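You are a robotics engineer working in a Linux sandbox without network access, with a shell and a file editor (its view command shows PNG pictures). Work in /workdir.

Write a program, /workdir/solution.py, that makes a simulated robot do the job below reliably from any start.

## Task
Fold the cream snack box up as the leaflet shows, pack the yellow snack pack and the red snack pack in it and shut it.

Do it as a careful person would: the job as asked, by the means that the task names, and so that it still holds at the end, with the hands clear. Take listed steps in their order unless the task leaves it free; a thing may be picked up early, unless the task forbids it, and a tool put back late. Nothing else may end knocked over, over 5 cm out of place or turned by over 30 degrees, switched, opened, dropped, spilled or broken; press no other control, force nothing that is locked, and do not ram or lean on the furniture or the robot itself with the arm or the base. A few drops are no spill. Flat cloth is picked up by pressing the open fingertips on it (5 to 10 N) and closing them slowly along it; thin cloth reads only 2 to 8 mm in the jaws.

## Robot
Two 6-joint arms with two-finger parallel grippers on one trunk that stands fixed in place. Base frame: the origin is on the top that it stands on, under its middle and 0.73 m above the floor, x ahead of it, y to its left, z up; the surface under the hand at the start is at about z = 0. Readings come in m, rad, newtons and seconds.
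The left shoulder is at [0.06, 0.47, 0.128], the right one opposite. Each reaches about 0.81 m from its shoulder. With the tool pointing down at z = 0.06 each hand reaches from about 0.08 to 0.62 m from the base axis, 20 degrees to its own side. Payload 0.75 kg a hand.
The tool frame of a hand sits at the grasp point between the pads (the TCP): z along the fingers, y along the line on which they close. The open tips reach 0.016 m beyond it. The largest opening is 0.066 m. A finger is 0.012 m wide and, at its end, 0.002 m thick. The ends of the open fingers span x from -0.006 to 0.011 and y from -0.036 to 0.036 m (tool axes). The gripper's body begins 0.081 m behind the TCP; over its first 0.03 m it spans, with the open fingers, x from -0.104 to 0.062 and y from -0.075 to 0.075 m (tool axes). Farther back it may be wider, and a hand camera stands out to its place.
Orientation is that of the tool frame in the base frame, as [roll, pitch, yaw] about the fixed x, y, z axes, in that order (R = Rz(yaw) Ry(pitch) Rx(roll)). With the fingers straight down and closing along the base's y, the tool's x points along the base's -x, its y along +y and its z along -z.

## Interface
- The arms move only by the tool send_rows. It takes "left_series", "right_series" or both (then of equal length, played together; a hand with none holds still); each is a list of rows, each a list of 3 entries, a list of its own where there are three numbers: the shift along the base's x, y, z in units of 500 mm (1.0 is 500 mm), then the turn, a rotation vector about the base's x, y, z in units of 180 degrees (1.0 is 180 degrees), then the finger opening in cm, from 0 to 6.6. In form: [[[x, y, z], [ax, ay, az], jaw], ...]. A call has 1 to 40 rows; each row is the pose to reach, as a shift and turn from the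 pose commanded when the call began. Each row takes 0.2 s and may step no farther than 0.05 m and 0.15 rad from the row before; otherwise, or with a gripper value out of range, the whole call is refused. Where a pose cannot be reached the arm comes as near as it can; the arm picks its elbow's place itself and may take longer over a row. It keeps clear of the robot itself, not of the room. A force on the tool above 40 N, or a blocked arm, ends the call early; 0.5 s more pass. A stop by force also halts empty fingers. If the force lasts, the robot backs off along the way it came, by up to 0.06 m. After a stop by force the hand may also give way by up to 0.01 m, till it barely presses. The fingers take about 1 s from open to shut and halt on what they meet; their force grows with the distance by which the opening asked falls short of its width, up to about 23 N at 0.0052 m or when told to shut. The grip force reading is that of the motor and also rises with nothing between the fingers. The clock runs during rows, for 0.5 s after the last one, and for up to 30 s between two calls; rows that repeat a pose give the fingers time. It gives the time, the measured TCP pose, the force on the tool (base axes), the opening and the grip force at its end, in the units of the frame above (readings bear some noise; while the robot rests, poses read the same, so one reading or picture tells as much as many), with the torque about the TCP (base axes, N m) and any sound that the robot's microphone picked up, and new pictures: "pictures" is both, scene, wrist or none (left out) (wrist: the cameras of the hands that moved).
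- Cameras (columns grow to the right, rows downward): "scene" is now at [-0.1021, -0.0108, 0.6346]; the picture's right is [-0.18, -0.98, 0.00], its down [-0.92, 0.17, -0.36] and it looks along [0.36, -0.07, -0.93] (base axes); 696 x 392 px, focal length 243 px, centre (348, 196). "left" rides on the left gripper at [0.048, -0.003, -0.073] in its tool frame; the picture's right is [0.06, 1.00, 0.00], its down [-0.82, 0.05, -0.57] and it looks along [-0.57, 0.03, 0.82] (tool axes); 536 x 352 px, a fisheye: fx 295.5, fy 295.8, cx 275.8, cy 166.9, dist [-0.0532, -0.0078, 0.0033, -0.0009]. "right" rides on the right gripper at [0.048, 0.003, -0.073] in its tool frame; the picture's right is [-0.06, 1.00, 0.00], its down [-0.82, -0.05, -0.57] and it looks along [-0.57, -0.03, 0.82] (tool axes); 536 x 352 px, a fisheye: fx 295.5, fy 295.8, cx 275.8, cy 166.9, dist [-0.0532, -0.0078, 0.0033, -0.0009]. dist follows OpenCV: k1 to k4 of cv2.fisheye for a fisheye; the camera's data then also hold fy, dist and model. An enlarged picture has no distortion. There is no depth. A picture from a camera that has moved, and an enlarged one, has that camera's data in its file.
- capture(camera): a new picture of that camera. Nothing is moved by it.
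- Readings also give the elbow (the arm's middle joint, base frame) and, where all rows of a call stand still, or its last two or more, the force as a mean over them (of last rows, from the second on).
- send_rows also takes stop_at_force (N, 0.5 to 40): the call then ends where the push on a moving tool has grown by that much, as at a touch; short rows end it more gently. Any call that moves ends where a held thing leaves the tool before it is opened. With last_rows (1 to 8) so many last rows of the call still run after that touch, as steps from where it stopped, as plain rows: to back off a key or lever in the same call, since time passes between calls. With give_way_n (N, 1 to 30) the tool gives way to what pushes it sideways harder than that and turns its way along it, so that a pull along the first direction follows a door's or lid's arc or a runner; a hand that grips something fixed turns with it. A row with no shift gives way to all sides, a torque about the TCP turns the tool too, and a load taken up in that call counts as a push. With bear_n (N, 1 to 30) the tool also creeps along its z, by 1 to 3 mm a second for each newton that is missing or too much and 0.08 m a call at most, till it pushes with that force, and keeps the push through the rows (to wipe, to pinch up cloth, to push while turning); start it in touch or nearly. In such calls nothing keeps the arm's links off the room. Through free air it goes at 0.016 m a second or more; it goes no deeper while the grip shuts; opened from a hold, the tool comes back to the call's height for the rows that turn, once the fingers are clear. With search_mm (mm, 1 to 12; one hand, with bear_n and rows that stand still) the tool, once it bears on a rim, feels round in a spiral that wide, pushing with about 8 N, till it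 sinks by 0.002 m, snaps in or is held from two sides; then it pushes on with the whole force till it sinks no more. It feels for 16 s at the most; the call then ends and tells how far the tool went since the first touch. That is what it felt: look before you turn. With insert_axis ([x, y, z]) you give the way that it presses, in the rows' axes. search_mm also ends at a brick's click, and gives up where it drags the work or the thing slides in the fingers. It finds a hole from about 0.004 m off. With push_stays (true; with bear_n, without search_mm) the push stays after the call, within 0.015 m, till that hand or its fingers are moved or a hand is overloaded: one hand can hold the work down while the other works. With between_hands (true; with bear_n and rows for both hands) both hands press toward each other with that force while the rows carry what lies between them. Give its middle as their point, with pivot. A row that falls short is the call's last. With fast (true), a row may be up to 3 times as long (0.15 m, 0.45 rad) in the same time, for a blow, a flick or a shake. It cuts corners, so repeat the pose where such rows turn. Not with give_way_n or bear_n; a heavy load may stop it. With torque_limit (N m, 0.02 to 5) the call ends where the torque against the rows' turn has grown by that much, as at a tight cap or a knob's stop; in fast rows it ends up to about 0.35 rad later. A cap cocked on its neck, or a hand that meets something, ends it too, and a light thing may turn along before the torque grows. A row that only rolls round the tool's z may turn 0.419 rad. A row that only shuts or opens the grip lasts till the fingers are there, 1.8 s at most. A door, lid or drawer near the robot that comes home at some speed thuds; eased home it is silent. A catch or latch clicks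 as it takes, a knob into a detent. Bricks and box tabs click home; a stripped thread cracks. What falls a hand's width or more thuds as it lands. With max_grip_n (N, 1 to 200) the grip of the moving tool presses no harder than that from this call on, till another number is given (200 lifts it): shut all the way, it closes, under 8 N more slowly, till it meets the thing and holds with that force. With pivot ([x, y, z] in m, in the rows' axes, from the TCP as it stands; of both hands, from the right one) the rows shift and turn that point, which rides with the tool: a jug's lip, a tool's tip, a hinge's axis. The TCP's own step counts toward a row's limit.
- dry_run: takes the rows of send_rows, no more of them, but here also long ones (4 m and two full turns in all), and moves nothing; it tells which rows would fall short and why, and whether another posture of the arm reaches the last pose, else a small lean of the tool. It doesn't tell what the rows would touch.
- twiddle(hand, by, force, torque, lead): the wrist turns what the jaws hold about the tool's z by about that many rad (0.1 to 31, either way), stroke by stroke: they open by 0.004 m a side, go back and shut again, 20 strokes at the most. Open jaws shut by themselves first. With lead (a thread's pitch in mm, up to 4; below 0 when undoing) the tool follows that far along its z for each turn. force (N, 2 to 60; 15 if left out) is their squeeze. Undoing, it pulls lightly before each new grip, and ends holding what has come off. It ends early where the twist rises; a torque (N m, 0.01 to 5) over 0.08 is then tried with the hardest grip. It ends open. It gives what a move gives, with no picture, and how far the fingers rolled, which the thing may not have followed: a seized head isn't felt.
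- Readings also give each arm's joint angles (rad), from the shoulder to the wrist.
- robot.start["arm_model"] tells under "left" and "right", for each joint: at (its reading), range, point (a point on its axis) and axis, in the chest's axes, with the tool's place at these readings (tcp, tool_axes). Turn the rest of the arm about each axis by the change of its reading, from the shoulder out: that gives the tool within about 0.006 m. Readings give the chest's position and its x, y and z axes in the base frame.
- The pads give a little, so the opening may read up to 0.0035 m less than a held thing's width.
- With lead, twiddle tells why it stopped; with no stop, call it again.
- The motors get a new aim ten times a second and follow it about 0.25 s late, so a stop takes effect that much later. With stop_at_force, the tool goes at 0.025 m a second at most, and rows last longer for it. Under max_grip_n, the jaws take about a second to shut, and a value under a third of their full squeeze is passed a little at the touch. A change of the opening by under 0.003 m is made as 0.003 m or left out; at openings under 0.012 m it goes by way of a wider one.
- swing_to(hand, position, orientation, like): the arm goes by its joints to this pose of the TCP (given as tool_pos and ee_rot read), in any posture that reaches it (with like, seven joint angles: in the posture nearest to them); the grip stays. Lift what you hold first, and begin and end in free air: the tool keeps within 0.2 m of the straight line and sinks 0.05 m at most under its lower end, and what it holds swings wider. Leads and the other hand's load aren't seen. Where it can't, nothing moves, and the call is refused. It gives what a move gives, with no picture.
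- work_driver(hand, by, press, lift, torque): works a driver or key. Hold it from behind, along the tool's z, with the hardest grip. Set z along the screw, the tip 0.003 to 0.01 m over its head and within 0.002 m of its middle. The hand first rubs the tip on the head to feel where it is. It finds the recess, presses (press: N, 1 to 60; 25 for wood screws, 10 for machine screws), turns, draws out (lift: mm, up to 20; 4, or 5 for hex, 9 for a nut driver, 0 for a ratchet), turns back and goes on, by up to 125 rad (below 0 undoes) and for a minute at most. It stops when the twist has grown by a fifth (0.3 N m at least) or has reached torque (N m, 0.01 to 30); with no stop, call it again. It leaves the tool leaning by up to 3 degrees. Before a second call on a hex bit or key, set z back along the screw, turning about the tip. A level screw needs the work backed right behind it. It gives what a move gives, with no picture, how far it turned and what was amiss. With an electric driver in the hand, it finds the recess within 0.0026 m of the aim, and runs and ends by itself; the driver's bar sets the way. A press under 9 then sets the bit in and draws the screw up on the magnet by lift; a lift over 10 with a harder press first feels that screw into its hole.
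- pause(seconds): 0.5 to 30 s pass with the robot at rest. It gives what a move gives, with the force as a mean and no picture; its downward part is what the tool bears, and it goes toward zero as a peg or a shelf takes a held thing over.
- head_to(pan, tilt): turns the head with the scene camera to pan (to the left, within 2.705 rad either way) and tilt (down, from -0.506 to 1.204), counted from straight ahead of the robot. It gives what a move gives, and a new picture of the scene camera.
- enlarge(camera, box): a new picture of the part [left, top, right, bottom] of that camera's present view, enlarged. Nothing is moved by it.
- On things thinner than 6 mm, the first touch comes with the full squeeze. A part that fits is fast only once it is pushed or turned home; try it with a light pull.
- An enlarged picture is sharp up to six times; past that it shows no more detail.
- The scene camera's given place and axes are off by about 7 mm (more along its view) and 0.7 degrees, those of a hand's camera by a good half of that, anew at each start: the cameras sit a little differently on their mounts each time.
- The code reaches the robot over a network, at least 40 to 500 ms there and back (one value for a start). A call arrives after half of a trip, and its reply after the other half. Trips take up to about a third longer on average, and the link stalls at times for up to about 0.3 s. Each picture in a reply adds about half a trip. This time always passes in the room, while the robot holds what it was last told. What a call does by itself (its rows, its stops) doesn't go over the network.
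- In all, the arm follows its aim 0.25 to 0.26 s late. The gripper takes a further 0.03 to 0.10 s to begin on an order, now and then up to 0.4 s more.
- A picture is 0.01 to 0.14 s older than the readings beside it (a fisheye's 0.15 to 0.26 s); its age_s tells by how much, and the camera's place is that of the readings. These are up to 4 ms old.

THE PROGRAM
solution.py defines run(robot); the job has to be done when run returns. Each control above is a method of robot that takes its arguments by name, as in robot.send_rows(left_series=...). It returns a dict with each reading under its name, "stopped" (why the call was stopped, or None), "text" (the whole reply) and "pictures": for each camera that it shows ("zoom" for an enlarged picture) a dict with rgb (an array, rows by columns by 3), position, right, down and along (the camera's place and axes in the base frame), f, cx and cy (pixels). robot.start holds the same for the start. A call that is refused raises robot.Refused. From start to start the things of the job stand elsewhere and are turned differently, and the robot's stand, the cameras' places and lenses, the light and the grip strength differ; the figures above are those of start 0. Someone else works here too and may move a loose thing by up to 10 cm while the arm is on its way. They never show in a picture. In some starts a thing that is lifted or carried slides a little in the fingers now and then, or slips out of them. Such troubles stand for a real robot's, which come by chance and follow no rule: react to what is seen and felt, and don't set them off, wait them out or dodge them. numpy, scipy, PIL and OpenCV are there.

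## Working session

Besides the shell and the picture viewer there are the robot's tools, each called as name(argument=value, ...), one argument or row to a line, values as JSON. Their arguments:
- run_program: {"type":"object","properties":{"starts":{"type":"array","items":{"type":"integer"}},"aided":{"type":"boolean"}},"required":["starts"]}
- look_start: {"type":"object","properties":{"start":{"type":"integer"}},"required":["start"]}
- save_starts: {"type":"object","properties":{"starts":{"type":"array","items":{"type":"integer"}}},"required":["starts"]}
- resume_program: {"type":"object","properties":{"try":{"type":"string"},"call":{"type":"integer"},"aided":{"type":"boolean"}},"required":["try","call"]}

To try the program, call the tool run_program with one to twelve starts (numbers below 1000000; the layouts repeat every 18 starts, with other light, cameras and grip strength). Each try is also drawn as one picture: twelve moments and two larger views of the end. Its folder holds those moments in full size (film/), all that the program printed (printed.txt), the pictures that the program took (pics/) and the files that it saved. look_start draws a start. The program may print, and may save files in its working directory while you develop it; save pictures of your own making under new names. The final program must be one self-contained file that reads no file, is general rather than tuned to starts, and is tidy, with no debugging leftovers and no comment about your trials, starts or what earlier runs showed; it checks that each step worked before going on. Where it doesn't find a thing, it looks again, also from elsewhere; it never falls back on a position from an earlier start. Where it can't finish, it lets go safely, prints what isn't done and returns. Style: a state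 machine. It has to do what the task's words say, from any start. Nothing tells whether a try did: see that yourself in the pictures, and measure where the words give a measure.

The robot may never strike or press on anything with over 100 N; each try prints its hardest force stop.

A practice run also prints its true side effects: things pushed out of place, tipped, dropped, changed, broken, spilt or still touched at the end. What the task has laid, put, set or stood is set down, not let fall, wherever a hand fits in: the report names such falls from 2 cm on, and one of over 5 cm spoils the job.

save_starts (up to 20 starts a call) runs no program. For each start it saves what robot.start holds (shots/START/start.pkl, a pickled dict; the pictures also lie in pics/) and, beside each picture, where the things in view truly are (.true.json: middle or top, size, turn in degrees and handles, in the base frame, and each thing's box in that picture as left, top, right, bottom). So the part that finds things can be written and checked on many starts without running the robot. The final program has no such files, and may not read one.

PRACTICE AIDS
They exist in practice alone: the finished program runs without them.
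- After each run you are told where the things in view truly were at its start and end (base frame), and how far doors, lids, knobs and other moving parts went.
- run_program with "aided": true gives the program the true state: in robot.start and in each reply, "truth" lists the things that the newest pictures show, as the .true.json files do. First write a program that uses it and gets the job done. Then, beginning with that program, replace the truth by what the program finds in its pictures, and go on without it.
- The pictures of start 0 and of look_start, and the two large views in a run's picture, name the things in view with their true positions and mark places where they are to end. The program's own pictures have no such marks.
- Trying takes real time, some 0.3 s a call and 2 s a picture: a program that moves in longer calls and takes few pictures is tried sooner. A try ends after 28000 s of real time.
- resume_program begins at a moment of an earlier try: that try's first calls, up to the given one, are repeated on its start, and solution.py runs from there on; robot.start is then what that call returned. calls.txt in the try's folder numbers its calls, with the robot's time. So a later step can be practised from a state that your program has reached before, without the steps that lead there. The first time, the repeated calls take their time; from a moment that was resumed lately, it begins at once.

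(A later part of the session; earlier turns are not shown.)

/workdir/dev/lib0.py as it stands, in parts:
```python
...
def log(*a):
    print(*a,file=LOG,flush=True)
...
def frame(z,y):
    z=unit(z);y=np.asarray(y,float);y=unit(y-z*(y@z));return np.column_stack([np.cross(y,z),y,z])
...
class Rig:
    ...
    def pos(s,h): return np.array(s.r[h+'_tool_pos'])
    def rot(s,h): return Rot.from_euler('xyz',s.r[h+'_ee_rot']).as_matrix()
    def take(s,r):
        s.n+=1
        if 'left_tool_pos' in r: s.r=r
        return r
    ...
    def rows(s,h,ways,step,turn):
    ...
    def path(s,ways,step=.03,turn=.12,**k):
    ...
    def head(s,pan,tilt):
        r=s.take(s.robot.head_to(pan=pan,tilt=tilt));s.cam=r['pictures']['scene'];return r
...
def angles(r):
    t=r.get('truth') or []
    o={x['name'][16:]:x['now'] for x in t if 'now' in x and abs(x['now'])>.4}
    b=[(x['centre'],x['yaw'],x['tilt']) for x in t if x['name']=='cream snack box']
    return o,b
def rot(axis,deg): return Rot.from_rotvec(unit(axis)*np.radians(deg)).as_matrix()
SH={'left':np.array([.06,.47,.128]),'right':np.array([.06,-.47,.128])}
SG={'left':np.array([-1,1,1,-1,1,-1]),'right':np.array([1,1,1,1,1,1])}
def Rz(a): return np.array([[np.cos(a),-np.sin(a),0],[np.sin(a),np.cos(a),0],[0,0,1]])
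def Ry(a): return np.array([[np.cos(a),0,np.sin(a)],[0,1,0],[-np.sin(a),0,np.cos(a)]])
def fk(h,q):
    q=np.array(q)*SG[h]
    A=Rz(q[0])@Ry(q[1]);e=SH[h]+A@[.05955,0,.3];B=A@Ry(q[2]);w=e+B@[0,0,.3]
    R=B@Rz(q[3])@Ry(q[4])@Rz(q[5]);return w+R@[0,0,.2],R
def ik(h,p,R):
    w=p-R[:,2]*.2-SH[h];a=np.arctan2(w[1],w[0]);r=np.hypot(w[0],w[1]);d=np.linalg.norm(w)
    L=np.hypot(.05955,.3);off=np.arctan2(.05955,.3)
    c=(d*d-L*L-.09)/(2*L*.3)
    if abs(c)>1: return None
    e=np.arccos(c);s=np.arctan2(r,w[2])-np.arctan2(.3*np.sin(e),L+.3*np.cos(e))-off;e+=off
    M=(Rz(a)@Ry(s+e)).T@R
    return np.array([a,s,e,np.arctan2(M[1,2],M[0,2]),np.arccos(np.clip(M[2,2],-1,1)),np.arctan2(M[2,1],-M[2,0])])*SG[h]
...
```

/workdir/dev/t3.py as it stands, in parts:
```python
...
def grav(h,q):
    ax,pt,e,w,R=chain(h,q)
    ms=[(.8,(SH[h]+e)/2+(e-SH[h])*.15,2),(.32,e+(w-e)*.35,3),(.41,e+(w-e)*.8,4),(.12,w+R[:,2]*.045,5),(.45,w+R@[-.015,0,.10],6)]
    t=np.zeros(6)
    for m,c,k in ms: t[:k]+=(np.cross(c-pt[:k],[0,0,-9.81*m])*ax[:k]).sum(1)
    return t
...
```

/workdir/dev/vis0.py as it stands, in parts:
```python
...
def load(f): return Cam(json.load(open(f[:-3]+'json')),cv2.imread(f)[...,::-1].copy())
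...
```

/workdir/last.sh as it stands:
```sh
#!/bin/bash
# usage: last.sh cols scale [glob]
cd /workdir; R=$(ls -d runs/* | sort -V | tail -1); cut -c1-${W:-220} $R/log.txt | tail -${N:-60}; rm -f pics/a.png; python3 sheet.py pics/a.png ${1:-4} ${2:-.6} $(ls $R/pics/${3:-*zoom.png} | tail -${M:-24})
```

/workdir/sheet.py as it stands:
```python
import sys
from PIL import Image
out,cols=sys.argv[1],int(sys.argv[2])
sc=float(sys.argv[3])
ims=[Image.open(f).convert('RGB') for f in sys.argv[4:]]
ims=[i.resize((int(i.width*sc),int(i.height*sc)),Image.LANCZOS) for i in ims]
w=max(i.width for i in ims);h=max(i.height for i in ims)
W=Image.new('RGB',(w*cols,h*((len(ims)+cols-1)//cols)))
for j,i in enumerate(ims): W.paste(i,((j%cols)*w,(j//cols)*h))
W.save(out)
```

```bash
cd /workdir; cat > dev/lib1.py <<'E'
OFF={'left':np.radians([0.77,1.18,-0.75,-3.71,0.96,0.96]),'right':np.radians([-0.23,-0.27,0.34,1.82,-3.07,-0.91])}
FR=np.radians([.28,.35,.3,.12,.17,.25])
class TRig(Rig):
    """poses are true ones; p is the point between the fingertips"""
    def __init__(s,robot):
        Rig.__init__(s,robot);s.aim={};s.bias={h:np.zeros(6) for h in SH};s.dir={h:np.zeros(6) for h in SH}
        for h in SH: s.aim[h]=[*s.tip(h),s.cmd[h][2]]
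    def q(s,h): return ik(h,s.pos(h),s.rot(h))
    def tip(s,h):
        p,R=fk(h,s.q(h)+OFF[h]);return p+R[:,2]*.016,R
    def tq(s,h,p,R):
        q=ik(h,p-R[:,2]*.016,R)
        assert q is not None,(h,p)
        return q-OFF[h]
    def move(s,ways,step=.02,turn=.1,**k):
        out={}
        for h,w in ways.items():
            keep=s.cmd[h];s.cmd[h]=s.aim[h];rows=s.rows(h,w,step,turn);s.cmd[h]=keep
            q0=s.tq(h,*s.aim[h][:2]);o=[]
            for p,R,v in rows:
                q=s.tq(h,p,R);s.dir[h]=np.clip(s.dir[h]+(q-q0)/np.radians(.1),-1,1);q0=q
                o.append(fk(h,q+s.bias[h]+FR*s.dir[h])+(v,))
            out[h]=o;s.aim[h]=list(rows[-1])
        r=s.path(out,step=.049,turn=.149,**k)
        if r['stopped'] or 'out of reach' in r['text']:
            for h in ways: s.aim[h][:2]=s.tip(h);s.bias[h]*=0;s.dir[h]*=0
        return r
    def to(s,h,p=None,R=None,w=None,**k): return s.move({h:[(p,R,w)]},**k)
    def by(s,h,d,**k): return s.to(h,s.aim[h][0]+d,**k)
    def jto(s,h,p,R,w=None):
        a,b=s.tq(h,*s.aim[h][:2]),s.tq(h,p,R);n=int(np.abs(a-b).max()/.07)+1
        W=[fk(h,a+OFF[h]+(b-a)*(i+1)/n) for i in range(n)]
        return s.move({h:[(p+R[:,2]*.016,R,w) for p,R in W]},step=.04,turn=.13)
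    def fine(s,h,n=4):
        for i in range(n):
            e=s.tq(h,*s.aim[h][:2])-s.q(h)
            p,R=s.tip(h)
            if np.linalg.norm(p-s.aim[h][0])<.0008 and np.abs(e).max()<.008: break
            m=np.abs(e)>np.radians(.06)
            s.bias[h]+=e*m*.8;s.dir[h]=np.where(m,np.sign(e),s.dir[h])
            s.to(h)
    def tell(s,h,tag=''):
        p,R=s.tip(h);e=Rot.from_matrix(R@s.aim[h][1].T).as_rotvec()
        log(s.n,tag,h[0],'tip',np.round(p*1000,1),'e',np.round((p-s.aim[h][0])*1000,1),np.round(np.degrees(e),1),'F',s.r[h+'_ft_force'],'w',s.r[h+'_grip_width'])
    def see(s,cam='scene',box=None):
        r=s.take(s.robot.enlarge(camera=cam,box=box) if box else s.robot.capture(camera=cam))
        for x in r['truth']:
            if x['name']=='cream snack box': s.bc=np.array(x['centre'])*[1,1,0];s.bR=Rz(np.radians(x['yaw']))
        log('      ',*angles(r));return r
    def B(s,x,y,z=0): return s.bc+s.bR@np.array([x,y,z])/1000
    def press(s,h,f,step=.002):
        for i in range(15):
            s.by(h,[0,0,-step])
            if s.r[h+'_ft_force'][2]>f: break
Z=np.array([0,0,1.])
E
cat > dev/e5.py <<'E'
def run(robot):
    g=TRig(robot)
    g.head(0,1.2);g.see()
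    g.jto('left',np.array([.255,.0,.12]),frame([0,-1,-1.1],[1,0,0]));g.by('left',[0,-.04,-.08])
    box=[196,124,346,224]
    for grip,tilt in ((8,2.5),(14,2.5)):
        n=g.bR@[-1,0,0];ax=np.cross(n,Z)
        R=rot(ax,-tilt)@frame(-Z,-n)
        w=.060
        p=g.B(-(145+3-30),30,2)
        g.jto('right',p+[0,0,.08],R,w);g.to('right',p+[0,0,.006]);g.fine('right');g.tell('right','over')
        g.press('right',13);g.tell('right','down');g.see('left',box)
        g.move({'right':[(None,None,0)]*2},max_grip_n=grip);g.tell('right','shut');g.see('left',box)
        p0,R0,_=g.aim['right'];t=g.tip('right')[0]
        piv=t-n*g.r['right_grip_width']/2;piv[2]=.003
        for aa in ((5,10,15),(20,25,30),(35,40,45)):
            r=g.move({'right':[(piv+rot(ax,a)@(t-piv)+p0-t,rot(ax,a)@R0,0) for a in aa]})
            g.tell('right',aa[-1]);g.see('left',box)
            if r['stopped']: break
        g.by('right',[0,0,.012]);g.to('right',w=.066);g.by('right',[0,0,.06]);g.see('left',box)
        g.take(robot.pause(seconds=20));r=g.see('left',box)
        if angles(r)[0].get('left side',0)>3: break
E
cat dev/lib0.py dev/lib1.py dev/e5.py > solution.py
```

```text
(no output)
```

run_program(
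  starts=[6],
  aided=true,
)

```text
start 6: the program ran to its end; ended at 95 s after 52 calls; force stops 0; side effects: none; picture: runs/012_start6/film.png
truly, at the start (base frame, m): cream snack box middle [0.135, -0.14, 0.002], turned -180.0 degrees; yellow snack pack middle [0.164, 0.227, 0.02], turned -94.0 degrees; cream snack box inside top [0.135, -0.142, 0.003], turned -180.0 degrees; red snack pack middle [0.16, 0.133, 0.02], turned -90.0 degrees; box leaflet middle [0.461, -0.215, 0.133], turned -86.0 degrees; cream snack box left side middle [0.255, -0.139, 0.002], turned to 0.0 degrees (shut 90.0, open 0.0); cream snack box left back ear middle [0.255, -0.251, 0.002], turned to 0.0 degrees (shut 90.0, open 0.0); cream snack box left front ear middle [0.254, -0.027, 0.002], turned to -0.0 degrees (shut 90.0, open 0.0); small board middle [0.162, 0.18, 0.005], turned -92.0 degrees; cream snack box back wall middle [0.135, -0.252, 0.002], turned to -0.0 degrees (shut 90.0, open 0.0); cream snack box front wall middle [0.135, -0.028, 0.002], turned to -0.0 degrees (shut 90.0, open 0.0); cream snack box inner wall middle [0.134, 0.03, 0.002], turned to -0.0 degrees (shut 90.0, open 0.0); cream snack box left lid wing middle [0.245, -0.362, 0.002], turned to 0.0 degrees (shut 90.0, open 0.0); cream snack box wall top middle [0.135, 0.001, 0.002], turned to -0.0 degrees (shut 90.0, open 0.0); cream snack box lid middle [0.136, -0.359, 0.002], turned to 0.0 degrees (shut 90.0, open 0.0); cream snack box right side middle [0.015, -0.14, 0.002], turned to 0.0 degrees (shut 90.0, open 0.0)
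truly, at the end (base frame, m): cream snack box middle [0.053, -0.136, 0.002], turned -177.0 degrees; yellow snack pack middle [0.164, 0.227, 0.02], turned -94.0 degrees; cream snack box inside top [0.053, -0.138, 0.003], turned -177.0 degrees; red snack pack middle [0.16, 0.133, 0.02], turned -90.0 degrees; cream snack box left side middle [0.173, -0.131, 0.002], turned to -0.0 degrees (shut 90.0, open 0.0); cream snack box left front ear middle [0.168, -0.019, 0.002], turned to 0.1 degrees (shut 90.0, open 0.0); cream snack box left back ear middle [0.177, -0.243, 0.002], turned to 0.6 degrees (shut 90.0, open 0.0); cream snack box back wall middle [0.058, -0.249, 0.002], turned to -0.0 degrees (shut 90.0, open 0.0); cream snack box front wall middle [0.048, -0.024, 0.002], turned to 0.0 degrees (shut 90.0, open 0.0); cream snack box wall top middle [0.047, 0.005, 0.002], turned to 0.0 degrees (shut 90.0, open 0.0); cream snack box left lid wing middle [0.172, -0.354, 0.002], turned to 0.0 degrees (shut 90.0, open 0.0); cream snack box inner wall middle [0.046, 0.033, 0.002], turned to 0.0 degrees (shut 90.0, open 0.0); small board middle [0.162, 0.18, 0.005], turned -92.0 degrees; cream snack box lid middle [0.063, -0.356, 0.002], turned to 0.0 degrees (shut 90.0, open 0.0); box leaflet middle [0.461, -0.215, 0.133], turned -86.0 degrees; cream snack box right side middle [-0.066, -0.142, 0.002], turned to 0.0 degrees (shut 90.0, open 0.0)
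truly, parts that move: cream snack box left side turns from 90 (shut) to 0 (open) degrees: 0 at the start, -0.1 to 0 on the way, -0 at the end; cream snack box left back ear turns from 90 (shut) to 0 (open) degrees: 0 at the start, 0 to 0.6 on the way, 0.6 at the end; cream snack box left front ear turns from 90 (shut) to 0 (open) degrees: -0 at the start, -0 to 0.1 on the way, 0.1 at the end; cream snack box back wall turns from 90 (shut) to 0 (open) degrees: -0 at the start, -0 to -0 on the way, -0 at the end; cream snack box front wall turns from 90 (shut) to 0 (open) degrees: -0 at the start, -0 to 0.1 on the way, 0 at the end; cream snack box inner wall turns from 90 (shut) to 0 (open) degrees: -0 at the start, -0 to -0 on the way, 0 at the end; cream snack box left lid wing turns from 90 (shut) to 0 (open) degrees: 0 at the start, 0 to 0 on the way, 0 at the end; cream snack box wall top turns from 90 (shut) to 0 (open) degrees: -0 at the start, -0 to -0 on the way, 0 at the end
```

```bash
cd /workdir; ./last.sh 4 .55
```

```text
       {} [([0.135, -0.14, 0.002], -180.0, 0)]
8 over r tip [ 252.5 -169.9    7.5] e [-0.5  0.1 -0.5] [ 0.2  0.  -0. ] F [1.0, 1.1, 0.5] w 0.06
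13 down r tip [ 253.7 -169.4    3.1] e [0.7 0.6 5.1] [-0.  -0.3 -0.1] F [-2.2, -4.2, 15.7] w 0.0593
       {'left back ear': 0.5} [([0.135, -0.139, 0.002], -180.0, 0)]
15 shut r tip [ 259.9 -169.1    2.2] e [6.9 0.9 4.2] [ 0.7 -1.2  0.1] F [3.3, 0.7, 10.1] w 0.0
       {'left back ear': 0.6} [([0.112, -0.139, 0.002], -179.0, 0)]
17 15 r tip [ 254.5 -166.9    2.2] e [1.3 3.1 4.2] [1.1 0.1 0.6] F [2.9, 1.3, 2.7] w 0.0
       {'left back ear': 0.6} [([0.107, -0.139, 0.002], -179.0, 0)]
19 30 r tip [ 251.5 -165.6    2.4] e [-1.9  4.4  4.3] [1.3 0.7 1.3] F [1.2, 0.2, 2.4] w 0.0
       {'left back ear': 0.6} [([0.104, -0.138, 0.002], -178.0, 0)]
21 45 r tip [ 251.4 -165.8    2.7] e [-2.2  4.2  4.4] [1.3 1.1 1.8] F [0.4, -1.7, 5.7] w 0.0
       {'left back ear': 0.6} [([0.104, -0.138, 0.002], -178.0, 0)]
       {'left back ear': 0.6} [([0.093, -0.137, 0.002], -179.0, 0)]
       {'left back ear': 0.6} [([0.093, -0.137, 0.002], -179.0, 0)]
32 over r tip [ 210.8 -165.1    8.1] e [-0.7 -0.2  0.1] [-0.2  0.   0.3] F [-1.4, -2.8, -0.2] w 0.0601
37 down r tip [ 213.  -163.3    3.4] e [1.5 1.7 5.4] [ 0.5 -0.1  0. ] F [-2.9, -3.5, 13.2] w 0.0595
       {'left back ear': 0.6} [([0.094, -0.137, 0.002], -179.0, 0)]
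39 shut r tip [ 220.1 -163.4    2. ] e [8.6 1.5 4. ] [ 1.  -0.7 -0.6] F [2.9, 0.2, 7.7] w 0.0
       {'left back ear': 0.6} [([0.071, -0.137, 0.002], -179.0, 0)]
41 15 r tip [ 214.  -161.1    1.9] e [2.2 3.8 3.9] [1.3 0.3 0.6] F [2.4, -0.3, 5.7] w 0.0
       {'left back ear': 0.6} [([0.065, -0.136, 0.002], -178.0, 0)]
43 30 r tip [ 211.2 -159.6    2.2] e [-0.8  5.3  4. ] [1.2 0.5 1.1] F [1.2, 0.5, 3.5] w 0.0
       {'left back ear': 0.6} [([0.062, -0.136, 0.002], -178.0, 0)]
45 45 r tip [ 210.7 -159.5    2.3] e [-1.5  5.4  4. ] [1.2 0.9 1.4] F [1.7, -0.7, 5.9] w 0.0
       {'left back ear': 0.6} [([0.062, -0.136, 0.002], -177.0, 0)]
       {'left back ear': 0.6} [([0.053, -0.136, 0.002], -177.0, 0)]
       {'left back ear': 0.6} [([0.053, -0.136, 0.002], -177.0, 0)]
```

View /workdir/pics/a.png

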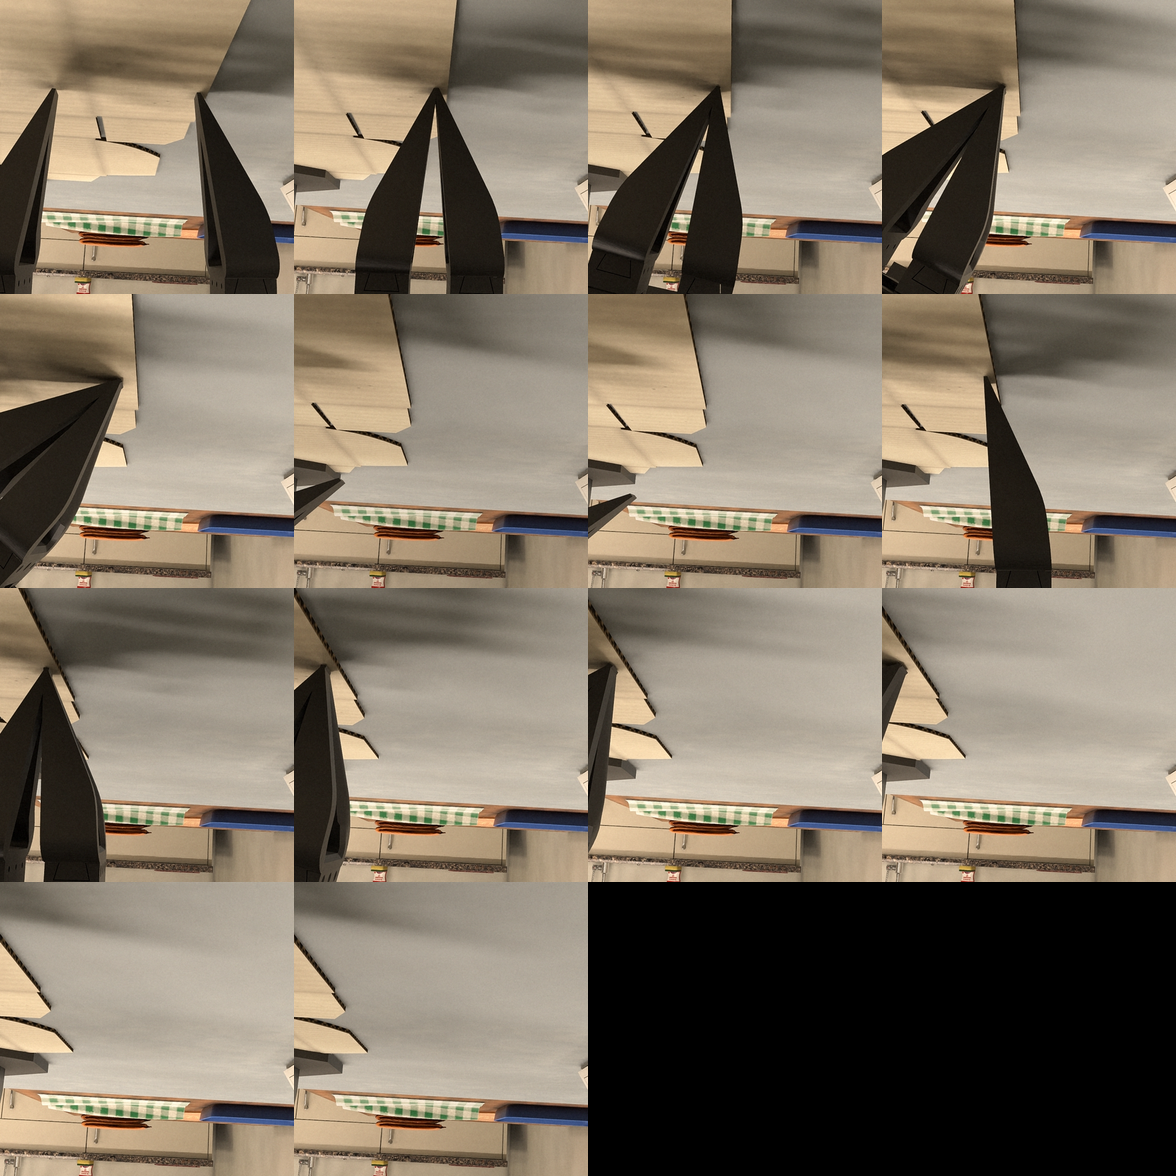

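```bash
cd /workdir; python3 sheet.py pics/a.png 2 1 $(ls runs/012_start6/pics/*zoom.png | head -1) $(ls runs/009_start6/pics/*zoom.png | head -2 | tail -1); cat $(ls runs/012_start6/pics/*zoom.json | head -1)
```

```text
{"position": [0.2551, 0.0608, 0.0804], "right": [0.9936, 0.0798, -0.0807], "down": [0.0943, -0.1849, 0.9783], "along": [0.0632, -0.9796, -0.1912], "f": 1013.9, "cx": 285.7, "cy": 241.8, "age_s": 0.195}
```

View /workdir/pics/a.png

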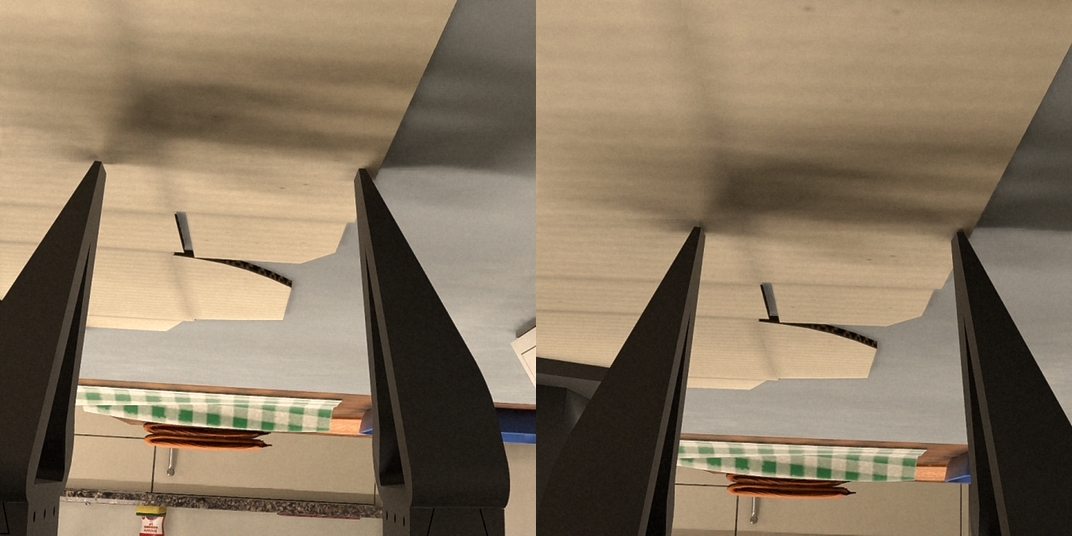

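```bash
cd /workdir/dev; cat > t5.py <<'E'
exec(open('lib0.py').read());exec(open('lib1.py').read())
for p in ([.2537,-.1694,.0031],[.2537,-.1694,.08]):
    R=frame(-Z,[-1,0,0]);p=np.array(p)
    q=ik('right',p-R[:,2]*.016,R)-OFF['right'];pr,Rr=fk('right',q);print(q,p-(pr+Rr[:,2]*.016))
F=pickle.load(open('fit6.pkl','rb'))
for d in F[:28]:
    h='right';p=np.array(d['r'][h+'_tool_pos']);R=Rot.from_euler('xyz',d['r'][h+'_ee_rot']).as_matrix()
    q=ik(h,p,R);pt,Rt=fk(h,q+OFF[h]);
    if p[0]>.2: print(np.round(q,2),np.round(p*1000),np.round((pt+Rt[:,2]*.016-p-R[:,2]*.016)*1000,1))
E
python3 t5.py; cat ../runs/012_start6/calls.txt | head -5
```

```text
[ 1.0024  0.2268  2.0219 -0.0318  0.9453 -0.5565] [ 0.0017  0.0104 -0.0001]
[ 1.0024  0.0911  1.9109 -0.0318  1.1919 -0.5565] [ 0.0011  0.0109 -0.0003]
[ 0.92  0.21  1.83 -0.07  1.56 -1.27] [ 252. -240.   93.] [ 0.7 10.2 -4.9]
[0.86 0.01 2.1  0.24 1.29 1.43] [ 202. -234.   86.] [ 3.5 10.7 -1.3]
[ 1.09  0.14  1.98  0.11  1.06 -0.07] [ 204. -150.   62.] [ 1.5 10.8  0.6]
[ 1.1   0.28  1.76  0.04  1.33 -1.62] [ 219. -146.   67.] [ 0.1 11.  -1.7]
[ 1.09  0.13  1.99 -0.1   1.06 -1.34] [ 235. -172.   62.] [-0.  10.6 -0.5]
[ 1.    0.24  1.8   0.23  1.45 -0.91] [ 201. -166.   88.] [ 1.5 11.2 -1.8]
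[ 1.21  0.04  2.02 -0.11  0.94 -1.31] [ 206. -137.   84.] [-0.9 10.3  1.3]
[ 1.05 -0.03  2.11 -0.    1.07 -0.18] [ 215. -199.   83.] [ 0.9 10.7  0.2]
1 1.1 s head_to
2 1.1 s capture
3 7.6 s send_rows
4 9.2 s send_rows
5 14.1 s send_rows
```

```bash
cd /workdir/dev; cat > t6.py <<'E'
src=open('t3.py').read().split('np.set_printoptions(precision=2)')[0];exec(src)
np.set_printoptions(precision=2)
def fk2(h,q,l):
    q=np.array(q)*SG[h]
    A=Rz(q[0])@Ry(q[1]);e=SH[h]+A@(np.array([.05955,0,.3])+l[:3]);B=A@Ry(q[2]);w=e+B@(np.array([0,0,.3])+l[3:6])
    R=B@Rz(q[3])@Ry(q[4])@Rz(q[5]);return w+R@[0,0,.2],R
for st in (6,24):
  F=pickle.load(open(f'fit{st}.pkl','rb'))
  for h in SH:
    D=[d for d in F if d['h']==h and d['q']>.88]
    for d in D:
        p=np.array(d['r'][h+'_tool_pos']);R=Rot.from_euler('xyz',d['r'][h+'_ee_rot']).as_matrix()
        d['qq']=ik(h,p,R);d['g']=grav(h,d['qq']);d['cp']=R.T@(d['p0']-p);d['cR']=R.T@d['R0']
    def res(x,mode,raw=False):
        o=[]
        for d in D:
            q=d['qq']+x[:6]
            if mode in(2,5): q=q+x[18:24]*d['g']
            if mode in(4,5): q=q+x[30:36]*(d['qq']-[1,0,1.5,0,1.2,0])
            p,R=fk2(h,q,x[24:30]*(mode in(3,5)))
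            cp=p+R@(d['cp']+x[6:9]);cR=R@Rot.from_rotvec(x[9:12]).as_matrix()@d['cR']
            Q=Rot.from_rotvec(x[15:18]*(mode>0)).as_matrix();cp=SH[h]+Q@(cp-SH[h])+x[12:15];cR=Q@cR
            e=np.r_[cp-d['p'],Rot.from_matrix(cR@d['R'].T).as_rotvec()]
            o.append(np.r_[e[:3]*1e3,np.degrees(e[3:])] if raw else np.r_[e[:3]/.0005,e[3:]/.003])
        return np.array(o) if raw else np.r_[np.concatenate(o),x/np.r_[[.05]*6,[.004]*3,[.01]*3,[.01]*3,[.02]*3,[.02]*6,[.005]*6,[.03]*6]]
    for mode in (0,1,2,3,4):
        x=least_squares(res,np.zeros(36),args=(mode,)).x
        print(st,h,mode,'rms',np.sqrt((res(x,mode,True)**2).mean(0)),'off',np.degrees(x[:6]),'cam',x[6:9]*1e3,'base',x[12:15]*1e3,np.degrees(x[15:18]) if mode else '',[0,0,np.degrees(x[18:24]),x[24:30]*1e3,x[30:36]*100,0][mode])
E
python3 t6.py
```

```text
6 left 0 rms [0.52 0.5  0.56 0.16 0.19 0.08] off [ 0.62  0.48  0.05 -3.68  0.9   0.85] cam [-1.63 -0.14  3.8 ] base [-0.21 -5.59 -2.27]  0
6 left 1 rms [0.44 0.42 0.55 0.16 0.17 0.08] off [ 0.59 -0.18  0.12 -3.21  1.06  0.83] cam [-1.44  0.03  3.46] base [ 1.51 -5.83 -4.19] [ 0.58 -0.35 -0.09] 0
6 left 2 rms [0.45 0.41 0.51 0.15 0.16 0.08] off [ 0.58 -1.21  1.03 -3.32  1.11  0.85] cam [-1.28 -0.03  2.69] base [ 1.38 -5.82 -5.09] [ 1.28 -0.09 -0.09] [ 0.    0.05 -0.34 -1.02 -0.03 -0.8 ]
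6 left 3 rms [0.46 0.35 0.54 0.16 0.17 0.08] off [ 0.52 -0.25  0.19 -3.29  1.08  0.77] cam [-1.51  0.08  3.14] base [ 4.16 -6.32 -5.18] [ 0.55 -0.27 -0.08] [-0.22 -1.68  0.17  0.11 -1.68 -0.97]
6 left 4 rms [0.42 0.37 0.54 0.14 0.17 0.09] off [ 0.75 -0.14  0.15 -3.27  0.91  0.88] cam [-1.32 -0.    2.52] base [ 2.01 -5.62 -4.32] [ 0.51 -0.32 -0.12] [-0.77  0.26  0.04  0.17  0.53 -0.14]
6 right 0 rms [0.45 0.48 0.63 0.13 0.17 0.12] off [-0.7  -0.12  0.18  1.72 -3.01 -1.4 ] cam [ 1.04  1.92 -1.24] base [-10.62   0.78   0.5 ]  0
6 right 1 rms [0.43 0.46 0.6  0.11 0.15 0.11] off [-0.61 -0.48  0.13  1.56 -2.95 -1.32] cam [ 1.03  2.01 -1.26] base [-11.     0.83   0.18] [-0.25  0.31 -0.1 ] 0
6 right 2 rms [0.42 0.46 0.58 0.1  0.15 0.11] off [-0.62 -0.69  0.22  1.57 -2.91 -1.33] cam [ 1.04  1.98 -1.33] base [-10.96   0.99  -0.06] [-0.3   0.33 -0.1 ] [-0.    0.03 -0.03 -0.21  0.23 -0.64]
6 right 3 rms [0.37 0.42 0.56 0.1  0.14 0.11] off [-0.63 -0.32 -0.1   1.56 -2.89 -1.31] cam [ 1.06  1.97 -2.07] base [-10.34   1.97   0.18] [-0.25  0.31 -0.1 ] [-0.33  0.17 -1.03  0.89  0.17 -1.81]
6 right 4 rms [0.38 0.43 0.57 0.11 0.15 0.11] off [-0.58 -0.5   0.31  1.59 -3.   -1.32] cam [ 1.03  1.96 -1.67] base [-10.87   0.94  -0.02] [-0.26  0.29 -0.09] [-0.25 -0.11 -0.35  0.06 -0.21  0.08]
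24 left 0 rms [0.53 0.53 0.6  0.18 0.23 0.08] off [ 0.79  0.63 -0.03 -3.74  0.8   0.83] cam [-3.5  -0.68 -2.82] base [ 1.7  -5.58 -1.4 ]  0
24 left 1 rms [0.51 0.47 0.54 0.16 0.22 0.08] off [ 0.75  0.6   0.12 -3.22  0.94  0.8 ] cam [-3.3  -0.51 -3.1 ] base [ 3.7  -5.96 -3.39] [-0.07 -0.6  -0.12] 0
24 left 2 rms [0.52 0.48 0.51 0.16 0.2  0.08] off [ 0.73 -0.45  0.89 -3.35  1.    0.8 ] cam [-3.12 -0.57 -4.04] base [ 3.35 -5.83 -4.2 ] [ 0.81 -0.3  -0.12] [ 0.    0.03 -0.31 -1.29 -0.16 -0.76]
24 left 3 rms [0.5  0.44 0.55 0.16 0.22 0.08] off [ 0.7   0.6   0.11 -3.28  0.95  0.76] cam [-3.34 -0.56 -3.3 ] base [ 5.35 -6.69 -1.93] [-0.08 -0.55 -0.11] [ 0.1  -0.99 -0.93  1.07 -0.99 -0.53]
24 left 4 rms [0.49 0.44 0.55 0.15 0.21 0.08] off [ 0.88  0.33  0.18 -3.3   0.81  0.84] cam [-3.18 -0.52 -4.14] base [ 4.1  -6.   -3.86] [ 0.16 -0.48 -0.14] [-0.56  0.09 -0.05  0.42  0.53 -0.15]
24 right 0 rms [0.54 0.51 0.63 0.13 0.17 0.14] off [-0.68 -0.16  0.18  1.69 -3.04 -0.81] cam [ 0.13 -1.65  2.89] base [-11.17  -0.41   0.14]  0
24 right 1 rms [0.52 0.51 0.61 0.12 0.16 0.14] off [-0.59 -0.44  0.14  1.56 -2.99 -0.77] cam [ 0.12 -1.57  2.88] base [-11.45  -0.37  -0.11] [-0.2   0.24 -0.1 ] 0
24 right 2 rms [0.52 0.51 0.59 0.11 0.16 0.13] off [-0.6  -0.69  0.33  1.57 -2.95 -0.77] cam [ 0.15 -1.59  2.75] base [-11.43  -0.19  -0.44] [-0.27  0.27 -0.1 ] [-0.    0.03 -0.07 -0.25  0.22 -0.9 ]
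24 right 3 rms [0.46 0.45 0.55 0.11 0.16 0.13] off [-0.64 -0.29 -0.17  1.54 -2.88 -0.78] cam [ 0.16 -1.61  1.87] base [-10.58   0.89   1.21] [-0.22  0.26 -0.1 ] [-0.37  0.38 -1.53  2.16  0.38 -1.53]
24 right 4 rms [0.48 0.48 0.57 0.12 0.16 0.13] off [-0.55 -0.43  0.28  1.6  -3.06 -0.75] cam [ 0.12 -1.62  2.34] base [-11.43  -0.54  -0.26] [-0.23  0.23 -0.09] [-0.4  -0.22 -0.37  0.14 -0.2   0.09]
```

```bash
cd /workdir; python3 - <<'E'
s=open('dev/lib1.py').read()
s=s.replace(s.split('\n')[0],"""OFF={'left':np.radians([.62,.48,.05,-3.68,.9,.85]),'right':np.radians([-.7,-.12,.18,1.72,-3.01,-1.4])}
BASE={'left':np.array([-.2,-5.6,-2.3])/1000,'right':np.array([-10.6,.8,.5])/1000}""")
s=s.replace("return p+R[:,2]*.016,R\n","return p+R[:,2]*.016+BASE[h],R\n").replace("q=ik(h,p-R[:,2]*.016,R)","q=ik(h,p-R[:,2]*.016-BASE[h],R)").replace("[(p+R[:,2]*.016,R,w) for p,R in W]","[(p+R[:,2]*.016+BASE[h],R,w) for p,R in W]")
open('dev/lib1.py','w').write(s)
E
cat dev/lib0.py dev/lib1.py dev/e5.py > solution.py
```

```text
(no output)
```

run_program(
  starts=[6],
  aided=true,
)

```text
start 6: the program ran to its end; ended at 106 s after 60 calls; force stops 0; side effects: none; picture: runs/013_start6/film.png
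truly, at the start (base frame, m): cream snack box middle [0.135, -0.14, 0.002], turned -180.0 degrees; yellow snack pack middle [0.164, 0.227, 0.02], turned -94.0 degrees; cream snack box inside top [0.135, -0.142, 0.003], turned -180.0 degrees; red snack pack middle [0.16, 0.133, 0.02], turned -90.0 degrees; box leaflet middle [0.461, -0.215, 0.133], turned -86.0 degrees; cream snack box left side middle [0.255, -0.139, 0.002], turned to 0.0 degrees (shut 90.0, open 0.0); cream snack box left back ear middle [0.255, -0.251, 0.002], turned to 0.0 degrees (shut 90.0, open 0.0); cream snack box left front ear middle [0.254, -0.027, 0.002], turned to -0.0 degrees (shut 90.0, open 0.0); small board middle [0.162, 0.18, 0.005], turned -92.0 degrees; cream snack box back wall middle [0.135, -0.252, 0.002], turned to -0.0 degrees (shut 90.0, open 0.0); cream snack box front wall middle [0.135, -0.028, 0.002], turned to -0.0 degrees (shut 90.0, open 0.0); cream snack box inner wall middle [0.134, 0.03, 0.002], turned to -0.0 degrees (shut 90.0, open 0.0); cream snack box left lid wing middle [0.245, -0.362, 0.002], turned to 0.0 degrees (shut 90.0, open 0.0); cream snack box wall top middle [0.135, 0.001, 0.002], turned to -0.0 degrees (shut 90.0, open 0.0); cream snack box lid middle [0.136, -0.359, 0.002], turned to 0.0 degrees (shut 90.0, open 0.0); cream snack box right side middle [0.015, -0.14, 0.002], turned to 0.0 degrees (shut 90.0, open 0.0)
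truly, at the end (base frame, m): cream snack box middle [0.144, -0.133, 0.002], turned -179.0 degrees; yellow snack pack middle [0.164, 0.227, 0.02], turned -94.0 degrees; cream snack box inside top [0.144, -0.135, 0.003], turned -179.0 degrees; red snack pack middle [0.16, 0.133, 0.02], turned -90.0 degrees; cream snack box left front ear middle [0.262, -0.02, 0.002], turned to 0.1 degrees (shut 90.0, open 0.0); cream snack box left side middle [0.264, -0.132, 0.002], turned to 0.0 degrees (shut 90.0, open 0.0); cream snack box front wall middle [0.143, -0.021, 0.002], turned to 0.1 degrees (shut 90.0, open 0.0); cream snack box wall top middle [0.142, 0.008, 0.002], turned to -0.0 degrees (shut 90.0, open 0.0); cream snack box left back ear middle [0.265, -0.244, 0.002], turned to 0.1 degrees (shut 90.0, open 0.0); cream snack box inner wall middle [0.142, 0.036, 0.002], turned to -0.0 degrees (shut 90.0, open 0.0); cream snack box back wall middle [0.145, -0.246, 0.002], turned to 0.0 degrees (shut 90.0, open 0.0); cream snack box left lid wing middle [0.256, -0.355, 0.002], turned to 0.0 degrees (shut 90.0, open 0.0); box leaflet middle [0.461, -0.215, 0.133], turned -86.0 degrees; small board middle [0.162, 0.18, 0.005], turned -92.0 degrees; cream snack box right front ear middle [0.023, -0.022, 0.002], turned to 0.1 degrees (shut 90.0, open 0.0); cream snack box right side middle [0.024, -0.135, 0.002], turned to -0.0 degrees (shut 90.0, open 0.0)
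truly, parts that move: cream snack box left side turns from 90 (shut) to 0 (open) degrees: 0 at the start, 0 to 0.3 on the way, 0 at the end; cream snack box left back ear turns from 90 (shut) to 0 (open) degrees: 0 at the start, 0 to 0.1 on the way, 0.1 at the end; cream snack box left front ear turns from 90 (shut) to 0 (open) degrees: -0 at the start, -0 to 0.1 on the way, 0.1 at the end; cream snack box back wall turns from 90 (shut) to 0 (open) degrees: -0 at the start, -0 to 0.1 on the way, 0 at the end; cream snack box front wall turns from 90 (shut) to 0 (open) degrees: -0 at the start, -0 to 0.1 on the way, 0.1 at the end; cream snack box inner wall turns from 90 (shut) to 0 (open) degrees: -0 at the start, -0 to -0 on the way, -0 at the end; cream snack box left lid wing turns from 90 (shut) to 0 (open) degrees: 0 at the start, 0 to 0 on the way, 0 at the end; cream snack box wall top turns from 90 (shut) to 0 (open) degrees: -0 at the start, -0 to -0 on the way, -0 at the end
```

```bash
cd /workdir; ./last.sh 5 .45
```

```text
       {} [([0.135, -0.14, 0.002], -180.0, 0)]
10 over r tip [ 251.9 -171.5    7.1] e [-1.1 -1.5 -0.9] [-0.4  0.1 -0.2] F [-1.0, -1.4, -0.1] w 0.06
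17 down r tip [ 254.1 -170.2    1. ] e [ 1.1 -0.2  7. ] [ 0.1  0.1 -0.2] F [-2.6, -4.5, 17.2] w 0.0601
       {} [([0.135, -0.14, 0.002], -180.0, 0)]
19 shut r tip [ 253.9 -169.5    1.1] e [0.9 0.5 7.1] [ 0.3  0.1 -0.2] F [-2.6, -3.8, 15.9] w 0.0551
       {} [([0.137, -0.139, 0.002], -180.0, 0)]
21 15 r tip [ 252.3 -165.8    7.9] e [-0.3  4.2  6.7] [ 1.3 -0.2  0.9] F [0.4, 0.3, 1.0] w 0.0397
       {} [([0.141, -0.136, 0.002], -180.0, 0)]
23 30 r tip [ 247.5 -165.7   10. ] e [-2.8  4.3  2. ] [0.9 0.8 1.2] F [0.4, 2.3, -0.6] w 0.0187
       {} [([0.141, -0.136, 0.002], -180.0, 0)]
25 45 r tip [ 241.9 -163.4   17.4] e [-4.4  6.6  3.3] [1.3 1.4 1.8] F [0.1, 0.0, 0.5] w 0.0
       {} [([0.141, -0.136, 0.002], -180.0, 0)]
       {} [([0.141, -0.136, 0.002], -180.0, 0)]
       {} [([0.141, -0.136, 0.002], -180.0, 0)]
38 over r tip [ 260.2 -164.6    7.6] e [ 1.2  1.4 -0.4] [ 0.4 -0.2 -0.1] F [0.4, 0.8, -1.0] w 0.0597
45 down r tip [ 260.3 -163.3    1.2] e [1.3 2.7 7.2] [ 0.6 -0.6 -0.1] F [-0.1, -3.2, 13.4] w 0.0597
       {} [([0.141, -0.136, 0.002], -180.0, 0)]
47 shut r tip [ 259.  -163.     1.3] e [0.  3.  7.3] [ 0.9 -0.5 -0.1] F [0.1, -1.4, 12.1] w 0.053
       {} [([0.141, -0.136, 0.002], -180.0, 0)]
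49 15 r tip [ 257.6 -160.     5.6] e [-0.9  6.   4.6] [ 1.5 -0.2  0.7] F [1.5, 1.2, -0.7] w 0.0203
       {} [([0.144, -0.133, 0.002], -179.0, 0)]
51 30 r tip [ 251.9 -158.7    9.6] e [-4.4  7.3  2.1] [1.4 0.9 1.3] F [1.3, 1.7, -0.7] w 0.0
       {} [([0.144, -0.133, 0.002], -179.0, 0)]
53 45 r tip [ 246.4 -157.5   16.3] e [-6.   8.5  3.1] [1.8 1.7 2.3] F [0.5, 0.1, 1.0] w 0.0
       {} [([0.144, -0.133, 0.002], -179.0, 0)]
       {} [([0.144, -0.133, 0.002], -179.0, 0)]
       {} [([0.144, -0.133, 0.002], -179.0, 0)]
```

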